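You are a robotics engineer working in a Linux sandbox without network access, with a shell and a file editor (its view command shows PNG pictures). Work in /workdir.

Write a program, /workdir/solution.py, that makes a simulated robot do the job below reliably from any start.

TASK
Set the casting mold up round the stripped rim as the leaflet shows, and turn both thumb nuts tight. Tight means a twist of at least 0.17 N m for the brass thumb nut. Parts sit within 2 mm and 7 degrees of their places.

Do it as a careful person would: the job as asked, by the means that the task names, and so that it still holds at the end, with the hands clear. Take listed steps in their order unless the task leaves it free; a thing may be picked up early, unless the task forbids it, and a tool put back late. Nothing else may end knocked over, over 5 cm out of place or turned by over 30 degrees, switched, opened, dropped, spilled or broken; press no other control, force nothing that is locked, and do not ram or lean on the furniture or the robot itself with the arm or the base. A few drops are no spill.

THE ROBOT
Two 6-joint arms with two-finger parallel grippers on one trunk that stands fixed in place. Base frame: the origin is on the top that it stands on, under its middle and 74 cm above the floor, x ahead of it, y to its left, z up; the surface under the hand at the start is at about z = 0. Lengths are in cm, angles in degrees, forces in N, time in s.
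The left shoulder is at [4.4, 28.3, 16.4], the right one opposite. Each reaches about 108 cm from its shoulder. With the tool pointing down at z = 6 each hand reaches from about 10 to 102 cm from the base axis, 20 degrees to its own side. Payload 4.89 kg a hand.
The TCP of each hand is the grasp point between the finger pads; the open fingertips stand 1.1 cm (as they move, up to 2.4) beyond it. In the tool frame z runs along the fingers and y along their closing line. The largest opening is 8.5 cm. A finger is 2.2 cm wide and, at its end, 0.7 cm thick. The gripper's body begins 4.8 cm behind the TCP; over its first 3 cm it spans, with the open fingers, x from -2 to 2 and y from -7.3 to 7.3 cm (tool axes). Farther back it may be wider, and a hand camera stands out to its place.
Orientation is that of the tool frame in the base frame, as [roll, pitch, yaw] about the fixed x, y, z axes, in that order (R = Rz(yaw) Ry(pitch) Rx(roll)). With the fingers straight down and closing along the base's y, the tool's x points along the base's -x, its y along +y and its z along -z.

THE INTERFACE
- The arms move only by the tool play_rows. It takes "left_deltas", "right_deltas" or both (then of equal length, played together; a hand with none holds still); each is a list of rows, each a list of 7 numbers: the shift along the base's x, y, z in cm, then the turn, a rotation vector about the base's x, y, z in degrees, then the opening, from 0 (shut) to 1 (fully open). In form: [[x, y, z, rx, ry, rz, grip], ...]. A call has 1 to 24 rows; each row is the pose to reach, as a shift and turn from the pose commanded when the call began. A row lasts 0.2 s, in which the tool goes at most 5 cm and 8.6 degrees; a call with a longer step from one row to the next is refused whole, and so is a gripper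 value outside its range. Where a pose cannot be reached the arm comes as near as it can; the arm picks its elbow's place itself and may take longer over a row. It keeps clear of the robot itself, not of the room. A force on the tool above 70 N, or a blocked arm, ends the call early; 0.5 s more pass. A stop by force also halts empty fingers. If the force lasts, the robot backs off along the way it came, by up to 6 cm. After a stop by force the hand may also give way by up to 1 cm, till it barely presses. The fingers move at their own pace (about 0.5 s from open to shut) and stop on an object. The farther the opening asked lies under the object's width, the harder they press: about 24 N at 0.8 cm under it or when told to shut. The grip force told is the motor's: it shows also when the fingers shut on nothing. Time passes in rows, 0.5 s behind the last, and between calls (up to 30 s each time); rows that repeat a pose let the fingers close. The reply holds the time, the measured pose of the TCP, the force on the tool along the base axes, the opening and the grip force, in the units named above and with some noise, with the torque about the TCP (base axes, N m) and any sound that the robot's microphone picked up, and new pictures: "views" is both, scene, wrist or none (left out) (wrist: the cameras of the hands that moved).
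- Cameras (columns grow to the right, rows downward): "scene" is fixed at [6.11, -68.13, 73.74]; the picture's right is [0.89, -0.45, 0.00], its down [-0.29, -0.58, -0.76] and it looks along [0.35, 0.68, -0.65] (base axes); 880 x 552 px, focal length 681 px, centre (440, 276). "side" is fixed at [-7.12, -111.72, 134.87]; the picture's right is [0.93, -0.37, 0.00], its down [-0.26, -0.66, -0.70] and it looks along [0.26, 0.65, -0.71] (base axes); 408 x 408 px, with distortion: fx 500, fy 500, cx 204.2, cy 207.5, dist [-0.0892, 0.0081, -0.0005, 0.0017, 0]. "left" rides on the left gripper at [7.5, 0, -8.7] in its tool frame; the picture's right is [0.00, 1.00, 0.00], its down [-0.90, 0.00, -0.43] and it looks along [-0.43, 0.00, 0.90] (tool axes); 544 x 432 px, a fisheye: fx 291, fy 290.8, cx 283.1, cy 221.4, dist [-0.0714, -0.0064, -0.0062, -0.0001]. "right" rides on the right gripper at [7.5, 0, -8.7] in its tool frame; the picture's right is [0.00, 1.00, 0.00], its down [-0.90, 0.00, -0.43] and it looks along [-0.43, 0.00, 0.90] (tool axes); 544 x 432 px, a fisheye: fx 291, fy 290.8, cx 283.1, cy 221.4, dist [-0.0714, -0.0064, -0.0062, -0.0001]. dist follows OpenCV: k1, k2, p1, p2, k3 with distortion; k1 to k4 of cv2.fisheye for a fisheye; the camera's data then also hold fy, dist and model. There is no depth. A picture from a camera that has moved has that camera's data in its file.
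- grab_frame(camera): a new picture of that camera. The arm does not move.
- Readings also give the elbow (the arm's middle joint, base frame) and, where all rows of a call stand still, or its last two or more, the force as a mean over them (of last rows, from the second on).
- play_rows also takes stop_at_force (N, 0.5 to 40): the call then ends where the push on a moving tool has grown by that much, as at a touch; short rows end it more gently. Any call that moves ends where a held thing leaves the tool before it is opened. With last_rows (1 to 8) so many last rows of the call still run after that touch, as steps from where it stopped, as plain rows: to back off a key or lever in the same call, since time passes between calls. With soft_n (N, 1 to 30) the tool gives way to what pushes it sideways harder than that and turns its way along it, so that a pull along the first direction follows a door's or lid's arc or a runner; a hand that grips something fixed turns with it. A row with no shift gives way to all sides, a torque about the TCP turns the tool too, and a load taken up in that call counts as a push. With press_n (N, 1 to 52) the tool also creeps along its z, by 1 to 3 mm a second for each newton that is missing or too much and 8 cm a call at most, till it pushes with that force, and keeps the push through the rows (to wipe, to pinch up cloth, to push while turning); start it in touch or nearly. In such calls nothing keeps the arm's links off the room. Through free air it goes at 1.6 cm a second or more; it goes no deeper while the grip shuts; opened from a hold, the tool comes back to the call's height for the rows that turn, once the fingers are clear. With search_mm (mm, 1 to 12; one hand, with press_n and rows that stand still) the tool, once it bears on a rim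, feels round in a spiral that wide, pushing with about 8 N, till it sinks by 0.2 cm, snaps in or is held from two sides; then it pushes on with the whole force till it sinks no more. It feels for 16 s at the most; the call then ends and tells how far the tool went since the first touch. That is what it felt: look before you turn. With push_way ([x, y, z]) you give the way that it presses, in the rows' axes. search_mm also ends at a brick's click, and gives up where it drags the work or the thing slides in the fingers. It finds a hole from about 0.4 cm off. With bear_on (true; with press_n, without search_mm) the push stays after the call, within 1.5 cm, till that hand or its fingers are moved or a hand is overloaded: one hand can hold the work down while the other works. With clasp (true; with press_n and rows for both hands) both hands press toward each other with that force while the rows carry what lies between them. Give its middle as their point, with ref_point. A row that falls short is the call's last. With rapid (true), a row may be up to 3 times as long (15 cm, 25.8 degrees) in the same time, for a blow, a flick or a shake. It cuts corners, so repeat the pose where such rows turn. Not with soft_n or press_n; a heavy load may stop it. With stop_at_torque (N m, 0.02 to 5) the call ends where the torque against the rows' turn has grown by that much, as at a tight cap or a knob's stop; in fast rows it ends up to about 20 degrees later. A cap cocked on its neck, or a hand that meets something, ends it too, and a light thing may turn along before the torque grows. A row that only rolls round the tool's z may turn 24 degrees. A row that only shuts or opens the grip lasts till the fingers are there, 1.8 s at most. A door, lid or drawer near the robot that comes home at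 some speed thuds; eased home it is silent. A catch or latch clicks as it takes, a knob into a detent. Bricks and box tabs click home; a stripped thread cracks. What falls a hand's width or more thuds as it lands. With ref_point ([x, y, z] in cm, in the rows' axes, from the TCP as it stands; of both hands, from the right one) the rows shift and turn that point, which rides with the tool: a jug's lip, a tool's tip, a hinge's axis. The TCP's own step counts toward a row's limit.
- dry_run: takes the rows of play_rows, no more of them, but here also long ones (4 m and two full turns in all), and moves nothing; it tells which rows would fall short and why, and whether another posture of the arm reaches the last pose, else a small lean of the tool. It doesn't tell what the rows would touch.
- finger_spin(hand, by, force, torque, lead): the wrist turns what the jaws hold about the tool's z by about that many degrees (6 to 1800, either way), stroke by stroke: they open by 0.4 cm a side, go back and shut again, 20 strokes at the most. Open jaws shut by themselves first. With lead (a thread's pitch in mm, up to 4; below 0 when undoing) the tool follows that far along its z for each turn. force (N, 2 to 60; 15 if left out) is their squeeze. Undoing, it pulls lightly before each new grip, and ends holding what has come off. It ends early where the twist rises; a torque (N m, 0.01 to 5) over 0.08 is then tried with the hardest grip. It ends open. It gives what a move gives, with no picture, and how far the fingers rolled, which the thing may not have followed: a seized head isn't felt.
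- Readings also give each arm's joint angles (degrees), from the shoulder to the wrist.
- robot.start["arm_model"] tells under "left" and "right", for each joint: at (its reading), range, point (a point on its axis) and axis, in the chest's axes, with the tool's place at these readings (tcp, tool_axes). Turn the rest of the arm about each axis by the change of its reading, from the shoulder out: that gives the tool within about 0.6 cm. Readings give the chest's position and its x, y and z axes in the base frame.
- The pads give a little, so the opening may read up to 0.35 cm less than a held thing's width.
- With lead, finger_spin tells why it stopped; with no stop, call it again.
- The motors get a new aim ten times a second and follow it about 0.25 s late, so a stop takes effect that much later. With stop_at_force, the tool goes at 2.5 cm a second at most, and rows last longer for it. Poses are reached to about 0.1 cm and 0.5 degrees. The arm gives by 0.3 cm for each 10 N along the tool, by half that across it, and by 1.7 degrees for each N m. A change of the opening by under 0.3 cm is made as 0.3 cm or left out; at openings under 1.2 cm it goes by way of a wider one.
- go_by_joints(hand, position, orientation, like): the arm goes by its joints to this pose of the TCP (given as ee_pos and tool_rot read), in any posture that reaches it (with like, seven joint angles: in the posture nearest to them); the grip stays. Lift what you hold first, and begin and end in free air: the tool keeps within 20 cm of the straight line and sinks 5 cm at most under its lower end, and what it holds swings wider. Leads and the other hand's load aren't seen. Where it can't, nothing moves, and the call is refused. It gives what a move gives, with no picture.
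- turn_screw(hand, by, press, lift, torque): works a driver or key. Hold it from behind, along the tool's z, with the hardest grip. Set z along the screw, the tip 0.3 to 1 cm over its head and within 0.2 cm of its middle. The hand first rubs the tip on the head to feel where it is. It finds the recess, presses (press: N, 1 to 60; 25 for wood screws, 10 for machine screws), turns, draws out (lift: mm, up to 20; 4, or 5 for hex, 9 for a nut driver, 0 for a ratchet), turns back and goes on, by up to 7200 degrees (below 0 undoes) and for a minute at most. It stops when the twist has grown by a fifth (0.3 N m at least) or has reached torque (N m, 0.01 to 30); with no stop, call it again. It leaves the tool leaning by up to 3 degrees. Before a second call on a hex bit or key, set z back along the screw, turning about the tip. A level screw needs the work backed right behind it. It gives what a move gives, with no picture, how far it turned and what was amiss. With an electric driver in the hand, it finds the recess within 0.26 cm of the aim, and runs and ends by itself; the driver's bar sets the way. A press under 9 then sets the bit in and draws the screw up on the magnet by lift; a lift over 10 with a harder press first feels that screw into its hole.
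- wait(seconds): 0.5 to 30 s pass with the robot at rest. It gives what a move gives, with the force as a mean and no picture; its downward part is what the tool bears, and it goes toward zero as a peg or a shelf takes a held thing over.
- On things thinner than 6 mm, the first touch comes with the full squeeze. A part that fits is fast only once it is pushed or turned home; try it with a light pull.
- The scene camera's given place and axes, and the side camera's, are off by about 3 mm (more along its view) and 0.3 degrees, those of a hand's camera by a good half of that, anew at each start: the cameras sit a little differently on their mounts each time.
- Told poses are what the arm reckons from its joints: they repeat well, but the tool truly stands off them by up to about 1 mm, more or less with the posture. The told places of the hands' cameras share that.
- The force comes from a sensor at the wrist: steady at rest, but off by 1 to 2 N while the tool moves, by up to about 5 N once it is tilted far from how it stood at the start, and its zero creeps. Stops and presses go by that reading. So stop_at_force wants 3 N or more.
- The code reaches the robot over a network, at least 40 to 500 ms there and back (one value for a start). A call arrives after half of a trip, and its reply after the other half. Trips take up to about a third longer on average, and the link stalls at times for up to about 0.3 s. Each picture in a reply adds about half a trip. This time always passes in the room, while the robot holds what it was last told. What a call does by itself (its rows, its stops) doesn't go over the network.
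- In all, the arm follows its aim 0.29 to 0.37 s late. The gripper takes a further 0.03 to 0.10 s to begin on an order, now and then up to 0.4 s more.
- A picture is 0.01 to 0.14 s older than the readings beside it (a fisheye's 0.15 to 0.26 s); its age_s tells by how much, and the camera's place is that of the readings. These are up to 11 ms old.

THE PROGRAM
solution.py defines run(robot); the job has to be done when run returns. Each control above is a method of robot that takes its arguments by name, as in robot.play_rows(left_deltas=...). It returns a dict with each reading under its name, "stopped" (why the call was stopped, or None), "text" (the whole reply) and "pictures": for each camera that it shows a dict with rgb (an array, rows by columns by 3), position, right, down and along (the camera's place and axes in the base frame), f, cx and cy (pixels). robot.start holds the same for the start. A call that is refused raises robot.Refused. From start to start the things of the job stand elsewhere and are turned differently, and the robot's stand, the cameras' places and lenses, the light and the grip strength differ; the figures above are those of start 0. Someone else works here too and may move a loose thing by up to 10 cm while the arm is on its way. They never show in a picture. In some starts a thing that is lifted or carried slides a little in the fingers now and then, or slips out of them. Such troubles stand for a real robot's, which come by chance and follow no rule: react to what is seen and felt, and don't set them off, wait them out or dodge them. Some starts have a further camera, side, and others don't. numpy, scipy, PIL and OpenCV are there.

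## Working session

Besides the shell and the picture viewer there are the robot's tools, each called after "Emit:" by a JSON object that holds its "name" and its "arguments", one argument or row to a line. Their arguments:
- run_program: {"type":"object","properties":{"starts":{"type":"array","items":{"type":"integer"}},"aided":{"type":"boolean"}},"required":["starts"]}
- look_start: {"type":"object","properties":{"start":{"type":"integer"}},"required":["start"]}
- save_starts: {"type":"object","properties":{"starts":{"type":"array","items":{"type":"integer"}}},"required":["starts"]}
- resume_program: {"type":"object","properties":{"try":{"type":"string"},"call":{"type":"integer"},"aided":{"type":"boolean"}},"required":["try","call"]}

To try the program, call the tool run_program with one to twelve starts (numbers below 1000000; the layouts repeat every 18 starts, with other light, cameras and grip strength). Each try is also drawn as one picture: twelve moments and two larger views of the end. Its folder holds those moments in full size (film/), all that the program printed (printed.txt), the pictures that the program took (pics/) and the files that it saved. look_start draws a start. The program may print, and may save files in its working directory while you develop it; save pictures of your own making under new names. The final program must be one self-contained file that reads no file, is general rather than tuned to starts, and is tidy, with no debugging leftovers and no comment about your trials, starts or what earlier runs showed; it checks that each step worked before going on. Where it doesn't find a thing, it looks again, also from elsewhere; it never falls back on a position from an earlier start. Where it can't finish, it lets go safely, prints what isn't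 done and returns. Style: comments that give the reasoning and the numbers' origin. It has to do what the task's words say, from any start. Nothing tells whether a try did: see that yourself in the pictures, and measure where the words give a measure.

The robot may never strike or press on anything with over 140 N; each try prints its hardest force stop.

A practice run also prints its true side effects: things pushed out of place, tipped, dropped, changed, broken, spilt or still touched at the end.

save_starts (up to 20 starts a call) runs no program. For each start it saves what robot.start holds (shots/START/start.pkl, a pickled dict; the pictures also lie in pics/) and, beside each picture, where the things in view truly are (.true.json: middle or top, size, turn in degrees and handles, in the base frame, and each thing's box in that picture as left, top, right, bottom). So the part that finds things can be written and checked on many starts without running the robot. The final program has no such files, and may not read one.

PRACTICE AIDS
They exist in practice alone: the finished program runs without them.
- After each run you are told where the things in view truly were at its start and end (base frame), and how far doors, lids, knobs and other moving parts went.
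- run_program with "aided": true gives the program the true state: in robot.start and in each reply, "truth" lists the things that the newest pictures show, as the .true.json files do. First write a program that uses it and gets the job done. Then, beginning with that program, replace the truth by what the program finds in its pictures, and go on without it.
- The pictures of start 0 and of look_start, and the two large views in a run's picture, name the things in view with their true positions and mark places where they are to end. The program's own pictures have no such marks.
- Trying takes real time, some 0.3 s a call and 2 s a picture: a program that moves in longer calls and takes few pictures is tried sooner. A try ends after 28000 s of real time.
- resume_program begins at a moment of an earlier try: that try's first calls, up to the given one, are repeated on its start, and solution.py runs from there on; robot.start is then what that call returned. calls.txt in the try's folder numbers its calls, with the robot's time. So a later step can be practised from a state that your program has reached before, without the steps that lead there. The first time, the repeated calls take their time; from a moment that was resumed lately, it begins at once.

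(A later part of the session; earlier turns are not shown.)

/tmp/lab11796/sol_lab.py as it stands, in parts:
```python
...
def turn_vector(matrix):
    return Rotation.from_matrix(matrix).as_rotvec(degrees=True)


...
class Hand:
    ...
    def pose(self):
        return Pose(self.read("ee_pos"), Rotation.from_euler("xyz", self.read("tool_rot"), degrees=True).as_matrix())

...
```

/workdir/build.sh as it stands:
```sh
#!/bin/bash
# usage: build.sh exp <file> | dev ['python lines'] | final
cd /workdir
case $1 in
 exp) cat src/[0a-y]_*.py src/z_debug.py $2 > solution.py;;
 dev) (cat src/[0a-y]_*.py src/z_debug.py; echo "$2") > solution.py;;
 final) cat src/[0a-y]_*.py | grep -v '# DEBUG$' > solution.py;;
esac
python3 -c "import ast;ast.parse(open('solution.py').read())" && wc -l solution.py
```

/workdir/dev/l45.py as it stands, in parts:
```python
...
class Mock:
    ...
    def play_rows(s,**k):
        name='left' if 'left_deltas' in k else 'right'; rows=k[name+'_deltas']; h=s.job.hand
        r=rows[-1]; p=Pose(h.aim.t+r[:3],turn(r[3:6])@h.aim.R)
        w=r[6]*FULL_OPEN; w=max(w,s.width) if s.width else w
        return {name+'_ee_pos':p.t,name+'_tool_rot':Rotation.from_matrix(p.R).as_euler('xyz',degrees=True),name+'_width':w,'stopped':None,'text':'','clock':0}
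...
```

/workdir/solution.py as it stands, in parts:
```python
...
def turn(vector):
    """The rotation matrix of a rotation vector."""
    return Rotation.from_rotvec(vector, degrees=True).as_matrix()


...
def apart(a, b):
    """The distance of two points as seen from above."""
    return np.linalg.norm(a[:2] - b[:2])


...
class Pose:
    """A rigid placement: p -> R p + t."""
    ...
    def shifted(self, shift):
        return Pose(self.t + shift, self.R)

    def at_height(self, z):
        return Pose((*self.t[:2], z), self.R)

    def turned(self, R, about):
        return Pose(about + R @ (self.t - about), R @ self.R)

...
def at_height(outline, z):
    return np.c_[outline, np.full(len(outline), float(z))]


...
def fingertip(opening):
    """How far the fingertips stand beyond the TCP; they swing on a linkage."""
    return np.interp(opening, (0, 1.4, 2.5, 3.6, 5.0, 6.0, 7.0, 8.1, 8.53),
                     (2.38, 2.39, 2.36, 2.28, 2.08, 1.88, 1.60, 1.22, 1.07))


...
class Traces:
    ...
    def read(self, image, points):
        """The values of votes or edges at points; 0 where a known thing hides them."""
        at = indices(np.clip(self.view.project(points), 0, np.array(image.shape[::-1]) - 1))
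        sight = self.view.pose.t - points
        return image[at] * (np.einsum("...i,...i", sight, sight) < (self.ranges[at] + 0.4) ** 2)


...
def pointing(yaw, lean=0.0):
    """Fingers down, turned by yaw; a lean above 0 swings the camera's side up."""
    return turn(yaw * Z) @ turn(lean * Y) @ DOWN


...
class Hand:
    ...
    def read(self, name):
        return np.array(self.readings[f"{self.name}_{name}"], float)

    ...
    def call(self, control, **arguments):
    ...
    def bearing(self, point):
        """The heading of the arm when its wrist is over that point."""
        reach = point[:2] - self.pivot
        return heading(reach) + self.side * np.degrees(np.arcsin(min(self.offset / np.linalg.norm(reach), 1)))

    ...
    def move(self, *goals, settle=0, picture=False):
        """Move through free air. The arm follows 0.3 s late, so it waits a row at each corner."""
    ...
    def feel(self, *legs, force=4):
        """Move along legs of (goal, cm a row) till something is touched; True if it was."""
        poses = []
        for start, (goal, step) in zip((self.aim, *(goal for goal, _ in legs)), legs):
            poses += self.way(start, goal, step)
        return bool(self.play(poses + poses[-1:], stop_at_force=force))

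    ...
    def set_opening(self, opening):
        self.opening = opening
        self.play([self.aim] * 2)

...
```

```bash
cd /workdir; cat > dev/x_undo.py <<'E'


def run(robot):
    hand = Hand(robot, "right", dict(robot.start))
    for xy in ((37.62, -11.15), (38.33, 2.8)):
        at = np.array([*xy, 7.0 + 0.45 + fingertip(2.4)]); grasp = Pose(at, pointing(hand.bearing(at))); hand.opening = 3.6
        hand.move(hand.aim.at_height(15), grasp.at_height(15), grasp.shifted(2.5 * Z), settle=1); hand.feel((grasp, 0.3))
        def torque(): return np.array([hand.call("wait", seconds=0.5) and hand.read("ft_torque")[2] for _ in range(6)])
        zero = torque().mean(); hand.set_opening(0)
        def state():
            hand.move(hand.aim, settle=1, picture=True); t = hand.readings.get("truth") or []
            nut = min((x for x in t if "nut" in x["name"]), key=lambda x: apart(np.array(x["centre"]), at), default={})
            frame = next((x for x in t if "frame" in x["name"]), {})
            T = torque(); return "T%.3f+-%.3f nut %s frame %s" % (T.mean() - zero, T.std(), nut.get("yaw"), frame.get("yaw"))
        print("nut", xy, "grip", hand.read("grip_force"), "width", hand.width, state())
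        for a in (1, 2, 3, 4, 6, 9, 14):
            hand.move(grasp.turned(turn(a * Z), at)); print("  ", a, state())
        hand.set_opening(3.6); hand.move(hand.aim.shifted(4 * Z))
E
./build.sh exp dev/x_undo.py
```

```text
2115 solution.py
```

Emit:
{"name": "resume_program", "arguments": {
  "try": "runs/036_start131",
  "call": 442,
  "aided": true
}}

```text
start 131: the program ran to its end; ended at 1567 s after 148 calls; force stops 0; side effects: none; picture: runs/037_start131/film.png
truly, at the start (base frame, cm): green pattern plate middle [43.0, 20.9, 1.5], turned -178.0 degrees; stripped master rim middle [29.7, -5.6, 1.5], turned 177.0 degrees; red pouring cone middle [16.1, 22.1, 1.0], turned -77.0 degrees; yellow register dome middle [14.5, 1.1, 0.7], turned 22.0 degrees; yellow register dome middle [24.6, -21.7, 1.4], turned 65.0 degrees; long mold wall middle [32.0, 22.5, 3.2], turned -90.0 degrees; short mold wall middle [25.2, 22.5, 3.2], turned -90.0 degrees; long mold wall middle [35.4, 22.5, 3.2], turned -90.0 degrees; short mold wall middle [28.6, 22.5, 3.2], turned -90.0 degrees; black clamp frame middle [38.7, -27.9, 1.0], turned 87.0 degrees; brass thumb nut middle [17.9, -7.2, 1.3], turned -10.0 degrees; brass thumb nut middle [29.7, -21.6, 1.3], turned -151.0 degrees; casting mold leaflet middle [60.9, -4.0, 13.9], turned -90.0 degrees; slotted wall stand middle [30.3, 22.5, 1.3], turned -90.0 degrees; blue project board middle [44.8, -4.0, 0.3], turned -90.0 degrees; mold base middle [38.3, -4.0, 4.4], turned -90.0 degrees
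truly, at the end (base frame, cm): green pattern plate middle [38.1, -4.2, 2.7], turned -93.0 degrees; stripped master rim middle [38.1, -3.8, 3.9], turned -137.0 degrees; red pouring cone middle [37.9, -7.3, 4.6], turned 60.0 degrees; yellow register dome middle [40.0, -1.1, 3.8], turned 48.0 degrees; yellow register dome middle [36.4, -1.0, 3.8], turned -35.0 degrees; long mold wall middle [34.7, -4.0, 4.0], turned -93.0 degrees; short mold wall middle [37.7, -9.5, 4.0], turned -3.0 degrees; long mold wall middle [41.3, -4.3, 4.0], turned -93.0 degrees; short mold wall middle [38.2, 1.1, 4.0], turned -3.0 degrees; black clamp frame middle [38.0, -4.3, 6.6], turned 87.0 degrees; brass thumb nut middle [38.3, 2.8, 7.7], turned 126.0 degrees; brass thumb nut middle [37.7, -11.2, 7.7], turned 75.0 degrees; mold base middle [38.0, -4.2, 4.4], turned -93.0 degrees; blue project board middle [44.8, -4.0, 0.3], turned -90.0 degrees; casting mold leaflet middle [60.9, -4.0, 13.9], turned -90.0 degrees; slotted wall stand middle [30.3, 22.5, 1.3], turned -90.0 degrees
nut (37.62, -11.15) grip 20.1 width 2.45 T-0.032+-0.029 nut 70.0 frame 87.0
   1 T-0.060+-0.035 nut 70.0 frame 87.0
   2 T-0.058+-0.029 nut 71.0 frame 87.0
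   3 T-0.052+-0.029 nut 71.0 frame 87.0
   4 T-0.050+-0.021 nut 72.0 frame 87.0
   6 T-0.058+-0.020 nut 73.0 frame 87.0
   9 T-0.063+-0.029 nut 74.0 frame 87.0
   14 T-0.020+-0.031 nut 74.0 frame 87.0
nut (38.33, 2.8) grip 19.7 width 2.45 T-0.062+-0.011 nut 111.0 frame 87.0
   1 T-0.068+-0.010 nut 112.0 frame 87.0
   2 T-0.050+-0.005 nut 113.0 frame 87.0
   3 T-0.048+-0.016 nut 114.0 frame 87.0
   4 T-0.053+-0.013 nut 115.0 frame 87.0
   6 T-0.042+-0.007 nut 117.0 frame 87.0
   9 T-0.055+-0.013 nut 120.0 frame 87.0
   14 T-0.033+-0.008 nut 126.0 frame 87.0
```

```bash
cd /workdir; cp dev/final_1130.py solution.py; cmp solution.py runs/036_start138/solution.py && echo "final restored"
```

```text
final restored
```

```bash
cd /workdir; ls runs | grep -E "^02[1-5]" | tr '\n' ' '; echo; for f in runs/02[1-4]_*/printed.txt runs/02[1-4]_*/log.txt; do [ -f $f ] && grep -q -i undo $f && { echo "== $f"; grep -i undo $f | head -26 | cut -c1-150; }; done 2>/dev/null | head -90
```

```text
021_start26 021_start27 021_start28 021_start29 022_start31 022_start32 022_start34 022_start35 022_start37 022_start38 022_start39 022_start40 022_start41 022_start42 022_start44 022_start45 023_start45 023_start46 023_start49 023_start50 024_start0 024_start12 024_start26 024_start29 024_start31 024_start32 024_start34 024_start35 024_start37 024_start46 024_start49 024_start50 025_start46 
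== runs/021_start26/printed.txt
UNDO zero [0.02 0.02 0.02 0.02 0.02]
UNDO 10 force 34.4 0.1: T-0.032+-0.049 nut -171.0 base -89.0
UNDO    -1 -0.9: T0.014+-0.055 nut -171.0 base -89.0
UNDO    -2 -1.8: T0.034+-0.059 nut -171.0 base -89.0
UNDO    -3 -2.7: T0.056+-0.047 nut -172.0 base -89.0
UNDO    -4 -3.6: T0.082+-0.052 nut -172.0 base -89.0
UNDO    -6 -5.7: T0.108+-0.046 nut -173.0 base -89.0
UNDO    -8 -7.5: T0.106+-0.021 nut -173.0 base -89.0
UNDO    -11 -10.6: T0.090+-0.051 nut -174.0 base -89.0
UNDO zero [0.01 0.01 0.01 0.01 0.01]
UNDO 11 force 34.2 -0.1: T-0.068+-0.047 nut 23.0 base -89.0
UNDO    1 1.0: T-0.130+-0.009 nut 24.0 base -89.0
UNDO    2 2.1: T-0.014+-0.022 nut 26.0 base -89.0
UNDO    3 2.9: T-0.084+-0.056 nut 27.0 base -89.0
UNDO    4 4.1: T-0.038+-0.046 nut 29.0 base -89.0
UNDO    6 6.1: T-0.056+-0.036 nut 32.0 base -89.0
UNDO    8 8.0: T-0.066+-0.022 nut 34.0 base -89.0
UNDO    12 12.1: T-0.022+-0.031 nut 38.0 base -89.0
UNDO    18 18.0: T-0.032+-0.004 nut 45.0 base -89.0
== runs/021_start29/printed.txt
UNDO zero [0. 0. 0. 0. 0.]
UNDO 10 force 33.9 0.3: T0.146+-0.081 nut 16.0 base -92.0
UNDO    -1 -0.8: T0.134+-0.096 nut 15.0 base -92.0
UNDO    -2 -1.8: T0.134+-0.083 nut 15.0 base -92.0
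UNDO    -3 -2.9: T0.148+-0.046 nut 15.0 base -92.0
UNDO    -4 -3.7: T0.114+-0.051 nut 14.0 base -92.0
UNDO    -6 -5.9: T0.052+-0.073 nut 14.0 base -92.0
UNDO    -8 -7.8: T0.020+-0.070 nut 14.0 base -92.0
UNDO    -11 -10.9: T0.036+-0.092 nut 14.0 base -92.0
UNDO zero [ 0.    0.    0.    0.   -0.01]
UNDO 11 force 33.5 0.3: T0.182+-0.037 nut -147.0 base -92.0
UNDO    1 1.2: T0.098+-0.031 nut -147.0 base -92.0
UNDO    2 2.0: T0.036+-0.027 nut -147.0 base -92.0
UNDO    3 3.1: T0.012+-0.055 nut -147.0 base -92.0
UNDO    4 3.8: T-0.012+-0.059 nut -147.0 base -92.0
UNDO    6 5.8: T-0.074+-0.076 nut -147.0 base -92.0
UNDO    8 7.7: T-0.104+-0.048 nut -146.0 base -92.0
UNDO    12 11.7: T-0.084+-0.008 nut -146.0 base -92.0
UNDO    18 17.9: T-0.132+-0.022 nut -145.0 base -92.0
```

```bash
cd /workdir; for d in runs/024_* runs/025_*; do echo "== $d"; head -70 $d/printed.txt | cut -c1-230; done | head -120; tail -45 $(ls -d runs/025_* | head -1)/solution.py | cut -c1-220
```

```text
== runs/024_start0
GRIP 19.3 19.2
== runs/024_start12
GRIP 19.2 21.0
== runs/024_start26
GRIP 27.8 28.3
== runs/024_start29
GRIP 27.2 27.4
== runs/024_start31
GRIP 35.1 32.3
== runs/024_start32
GRIP 28.0 27.9
== runs/024_start34
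GRIP 30.7 30.2
== runs/024_start35
GRIP 18.3 20.1
== runs/024_start37
GRIP 32.6 32.2
== runs/024_start46
GRIP 17.0 15.9
== runs/024_start49
GRIP 28.5 32.6
== runs/024_start50
GRIP 30.9 28.3
== runs/025_start46
down rolled 1050.0 n 7  | nut 69.0 [38.2, 3.0, 8.0] base -90.0 z 10.12 t 680
down rolled 900.0 n 6  | nut -110.0 [38.2, 3.1, 7.8] base -89.0 z 9.94 t 742
down rolled 261.0 n 5 he strokes slip, at about 0.27 N m | nut 13.0 [38.1, 3.1, 7.7] base -89.0 z 9.84 t 787
T0.10 rolled 0.0 n 2 wrist rose to the torque asked for | nut 13.0 [38.1, 3.1, 7.7] base -89.0 z 9.87 t 800
T0.14 rolled 1.0 n 2 wrist rose to the torque asked for | nut 13.0 [38.1, 3.1, 7.7] base -89.0 z 9.84 t 814
T0.17 rolled 20.0 n 2 wrist rose to the torque asked for | nut 13.0 [38.1, 3.1, 7.7] base -89.0 z 9.88 t 828
T0.20 rolled 0.0 n 2 wrist rose to the torque asked for | nut 12.0 [38.1, 3.1, 7.7] base -89.0 z 9.88 t 841
T0.25 rolled 60.0 n 1  | nut 12.0 [38.1, 3.1, 7.7] base -89.0 z 9.86 t 851
T0.30 rolled 60.0 n 1  | nut 11.0 [38.1, 3.2, 7.7] base -89.0 z 9.87 t 860
T0.40 rolled 60.0 n 1  | nut 10.0 [38.1, 3.2, 7.7] base -89.0 z 9.92 t 868
T.4 f60 rolled 40.0 n 1  | nut 10.0 [38.2, 3.2, 7.7] base -89.0 z 9.96 t 884
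undo T0.10 rolled 0.0 n 2 wrist rose to the torque asked for | nut 10.0 [38.1, 3.2, 7.7] base -89.0 z 9.94 t 898
undo T0.15 rolled 0.0 n 2 wrist rose to the torque asked for | nut 12.0 [38.1, 3.2, 7.7] base -89.0 z 9.94 t 912
undo T0.20 rolled -4.0 n 2 wrist rose to the torque asked for | nut 18.0 [38.1, 3.2, 7.7] base -89.0 z 9.98 t 926
undo T0.25 rolled -15.0 n 1  | nut 33.0 [38.1, 3.2, 7.7] base -89.0 z 10.00 t 933
undo T0.30 rolled -15.0 n 1  | nut 48.0 [38.1, 3.2, 7.7] base -89.0 z 10.11 t 940
undo T0.50 rolled -15.0 n 1  | nut 62.0 [38.2, 3.2, 7.7] base -90.0 z 10.19 t 948
back rolled -100.0 n 2  | nut 163.0 [38.2, 3.2, 7.7] base -90.0 z 10.21 t 957
again .25 rolled 269.0 n 6 wrist rose to the torque asked for | nut 14.0 [38.2, 3.2, 7.7] base -90.0 z 10.20 t 996
more .4 rolled 30.0 n 1  | nut 13.0 [38.3, 3.2, 7.7] base -90.0 z 10.16 t 1005
back rolled -140.0 n 2  | nut 149.0 [38.3, 3.2, 7.7] base -90.0 z 10.22 t 1017
again .25 rolled 400.0 n 4  | nut 11.0 [38.3, 3.2, 7.7] base -90.0 z 10.09 t 1051
more .4 rolled 30.0 n 1  | nut 11.0 [38.3, 3.3, 7.7] base -90.0 z 10.09 t 1058
back rolled -60.0 n 1  | nut 48.0 [38.2, 3.3, 7.7] base -90.0 z 10.19 t 1066
again .25 rolled 400.0 n 4  | nut 11.0 [38.2, 3.3, 7.7] base -90.0 z 10.08 t 1103
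more .4 rolled 30.0 n 1  | nut 10.0 [38.2, 3.3, 7.7] base -90.0 z 10.08 t 1111
import numpy as np
def run(robot):
    home = np.array(robot.start["left_ee_pos"])
    def state(label, r):
        p = np.array(r["left_ee_pos"]); d = home - p
        s = robot.play_rows(left_deltas=[[d[0], d[1], 0, 0, 0, 0, r["left_width"] / 8.53]] * 2, views="wrist")
        t = s.get("truth") or []
        nut = min((x for x in t if "nut" in x["name"]), key=lambda x: np.hypot(*(np.array(x["centre"]) - home)[:2]), default={})
        base = next((x for x in t if "mold base" in x["name"]), {})
        print(label, "rolled", r.get("fingers rolled"), "n", r.get("strokes"), (r["stopped"] or "")[-34:], "| nut", nut.get("yaw"), nut.get("centre"), "base", base.get("yaw"), "z %.2f" % p[2], "t %.0f" % r["clock"], flus
    def spin(label, **k):
        r = robot.finger_spin(hand="left", **k); state(label, r); return r
    for _ in range(4):
        if spin("down", by=1080, lead=1.0)["stopped"]: break
    for T in (0.1, 0.14, 0.17, 0.2, 0.25, 0.3, 0.4):
        spin("T%.2f" % T, by=60, lead=1.0, torque=T)
    spin("T.4 f60", by=40, lead=1.0, torque=0.4, force=60)
    for T in (0.1, 0.15, 0.2, 0.25, 0.3, 0.5):
        r = spin("undo T%.2f" % T, by=-15, lead=-1.0, torque=T)
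    for back in (100, 140, 60):
        spin("back", by=-back, lead=-1.0, torque=0.5)
        spin("again .25", by=400, lead=1.0, torque=0.25)
        spin("more .4", by=30, lead=1.0, torque=0.4, force=60)
```

```bash
cd /workdir; cat > dev/x_undo.py <<'E'


def run(robot):
    hand = Hand(robot, "right", dict(robot.start))
    for xy in ((37.62, -11.15), (38.33, 2.8)):
        at = np.array([*xy, 7.0 + 0.45 + fingertip(2.4)]); grasp = Pose(at, pointing(hand.bearing(at))); hand.opening = 3.6
        hand.move(hand.aim.at_height(15), grasp.at_height(15), grasp.shifted(2.5 * Z), settle=1); hand.feel((grasp, 0.3))
        hand.set_opening(0)
        def yaws():
            t = robot.play_rows(right_deltas=[[0] * 7], views="wrist")["truth"]
            nut = min((x for x in t if "nut" in x["name"]), key=lambda x: apart(np.array(x["centre"]), at), default={})
            return "nut %s frame %s" % (nut.get("yaw"), next((x for x in t if "frame" in x["name"]), {}).get("yaw"))
        def turn_by(step, n, torque):
            before = hand.pose
            r = hand.call("play_rows", right_deltas=[[0, 0, 0, 0, 0, step * (k + 1), 0] for k in range(n)], stop_at_torque=torque)
            print("  ", "undo" if step > 0 else "tighten", torque, "hand %.1f" % turn_vector(hand.pose.R @ before.R.T)[2], "STOP" if r["stopped"] else "-", "Tz %.2f" % hand.read("ft_torque")[2], yaws(), flush=True)
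            return r["stopped"]
        print("nut", xy, yaws())
        for T in (0.1, 0.14, 0.17, 0.2, 0.25):
            if not turn_by(0.5, 12, T): break
        turn_by(3, 20, 2)
        for T in (0.06, 0.1, 0.14, 0.17, 0.2, 0.25):
            for _ in range(4):
                if turn_by(-1, 24, T): break
        hand.aim = hand.pose; hand.set_opening(3.6); hand.move(hand.aim.shifted(4 * Z))
E
./build.sh exp dev/x_undo.py
```

```text
2122 solution.py
```

Emit:
{"name": "resume_program", "arguments": {
  "try": "runs/036_start131",
  "call": 442,
  "aided": true
}}

```text
start 131: the program ran to its end; ended at 1512 s after 62 calls; force stops 0; side effects: none; picture: runs/038_start131/film.png
truly, at the start (base frame, cm): green pattern plate middle [43.0, 20.9, 1.5], turned -178.0 degrees; stripped master rim middle [29.7, -5.6, 1.5], turned 177.0 degrees; red pouring cone middle [16.1, 22.1, 1.0], turned -77.0 degrees; yellow register dome middle [14.5, 1.1, 0.7], turned 22.0 degrees; yellow register dome middle [24.6, -21.7, 1.4], turned 65.0 degrees; long mold wall middle [32.0, 22.5, 3.2], turned -90.0 degrees; short mold wall middle [25.2, 22.5, 3.2], turned -90.0 degrees; long mold wall middle [35.4, 22.5, 3.2], turned -90.0 degrees; short mold wall middle [28.6, 22.5, 3.2], turned -90.0 degrees; black clamp frame middle [38.7, -27.9, 1.0], turned 87.0 degrees; brass thumb nut middle [17.9, -7.2, 1.3], turned -10.0 degrees; brass thumb nut middle [29.7, -21.6, 1.3], turned -151.0 degrees; casting mold leaflet middle [60.9, -4.0, 13.9], turned -90.0 degrees; slotted wall stand middle [30.3, 22.5, 1.3], turned -90.0 degrees; blue project board middle [44.8, -4.0, 0.3], turned -90.0 degrees; mold base middle [38.3, -4.0, 4.4], turned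 -90.0 degrees
truly, at the end (base frame, cm): green pattern plate middle [38.0, -4.2, 2.7], turned -93.0 degrees; stripped master rim middle [38.1, -3.8, 3.9], turned -137.0 degrees; red pouring cone middle [37.9, -7.3, 4.6], turned 60.0 degrees; yellow register dome middle [40.0, -1.1, 3.8], turned 48.0 degrees; yellow register dome middle [36.4, -0.9, 3.8], turned -35.0 degrees; long mold wall middle [34.7, -4.0, 4.0], turned -93.0 degrees; short mold wall middle [37.7, -9.5, 4.0], turned -3.0 degrees; long mold wall middle [41.3, -4.3, 4.0], turned -93.0 degrees; short mold wall middle [38.2, 1.1, 4.0], turned -3.0 degrees; black clamp frame middle [38.0, -4.2, 6.6], turned 87.0 degrees; brass thumb nut middle [38.3, 2.8, 7.7], turned 116.0 degrees; brass thumb nut middle [37.6, -11.1, 7.7], turned 72.0 degrees; mold base middle [38.0, -4.2, 4.4], turned -93.0 degrees; blue project board middle [44.8, -4.0, 0.3], turned -90.0 degrees; casting mold leaflet middle [60.9, -4.0, 13.9], turned -90.0 degrees; slotted wall stand middle [30.3, 22.5, 1.3], turned -90.0 degrees
nut (37.62, -11.15) nut 70.0 frame 87.0
   undo 0.1 hand 0.2 STOP Tz 0.05 nut 70.0 frame 87.0
   undo 0.14 hand 0.1 STOP Tz 0.04 nut 70.0 frame 87.0
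   undo 0.17 hand 0.1 STOP Tz 0.04 nut 70.0 frame 87.0
   undo 0.2 hand 0.3 STOP Tz 0.03 nut 70.0 frame 87.0
   undo 0.25 hand 5.4 - Tz -0.13 nut 72.0 frame 87.0
   undo 2 hand 60.1 - Tz -0.21 nut 73.0 frame 87.0
   tighten 0.06 hand -3.6 STOP Tz -0.22 nut 73.0 frame 87.0
   tighten 0.1 hand -0.7 STOP Tz -0.17 nut 73.0 frame 87.0
   tighten 0.14 hand -0.8 STOP Tz -0.10 nut 73.0 frame 87.0
   tighten 0.17 hand -0.8 STOP Tz -0.13 nut 73.0 frame 87.0
   tighten 0.2 hand -0.8 STOP Tz -0.09 nut 73.0 frame 87.0
   tighten 0.25 hand -23.8 - Tz 0.01 nut 73.0 frame 87.0
   tighten 0.25 hand -8.9 STOP Tz -0.04 nut 72.0 frame 87.0
nut (38.33, 2.8) nut 111.0 frame 87.0
   undo 0.1 hand 0.1 STOP Tz 0.01 nut 111.0 frame 87.0
   undo 0.14 hand -0.0 STOP Tz 0.01 nut 111.0 frame 87.0
   undo 0.17 hand 0.4 STOP Tz 0.01 nut 112.0 frame 87.0
   undo 0.2 hand 0.3 STOP Tz 0.00 nut 112.0 frame 87.0
   undo 0.25 hand 5.4 - Tz -0.17 nut 114.0 frame 87.0
   undo 2 hand 60.4 - Tz -0.02 nut 150.0 frame 87.0
   tighten 0.06 hand -13.3 STOP Tz -0.06 nut 137.0 frame 87.0
   tighten 0.1 hand -9.1 STOP Tz -0.09 nut 128.0 frame 87.0
   tighten 0.14 hand -5.0 STOP Tz -0.12 nut 124.0 frame 87.0
   tighten 0.17 hand -4.8 STOP Tz -0.05 nut 121.0 frame 87.0
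   tighten 0.2 hand -2.2 STOP Tz -0.10 nut 119.0 frame 87.0
   tighten 0.25 hand -4.6 STOP Tz -0.05 nut 116.0 frame 87.0
```

```bash
cd /workdir; cp dev/final_1130.py solution.py
```

```text
(no output)
```

```bash
cd /workdir; cmp solution.py runs/036_start138/solution.py && echo "solution.py is the version of the last 12 tries"; python3 -c "import ast;ast.parse(open('solution.py').read())"; grep -c -E "DEBUG|pickle|truth" solution.py
```

```text
solution.py is the version of the last 12 tries
0
```

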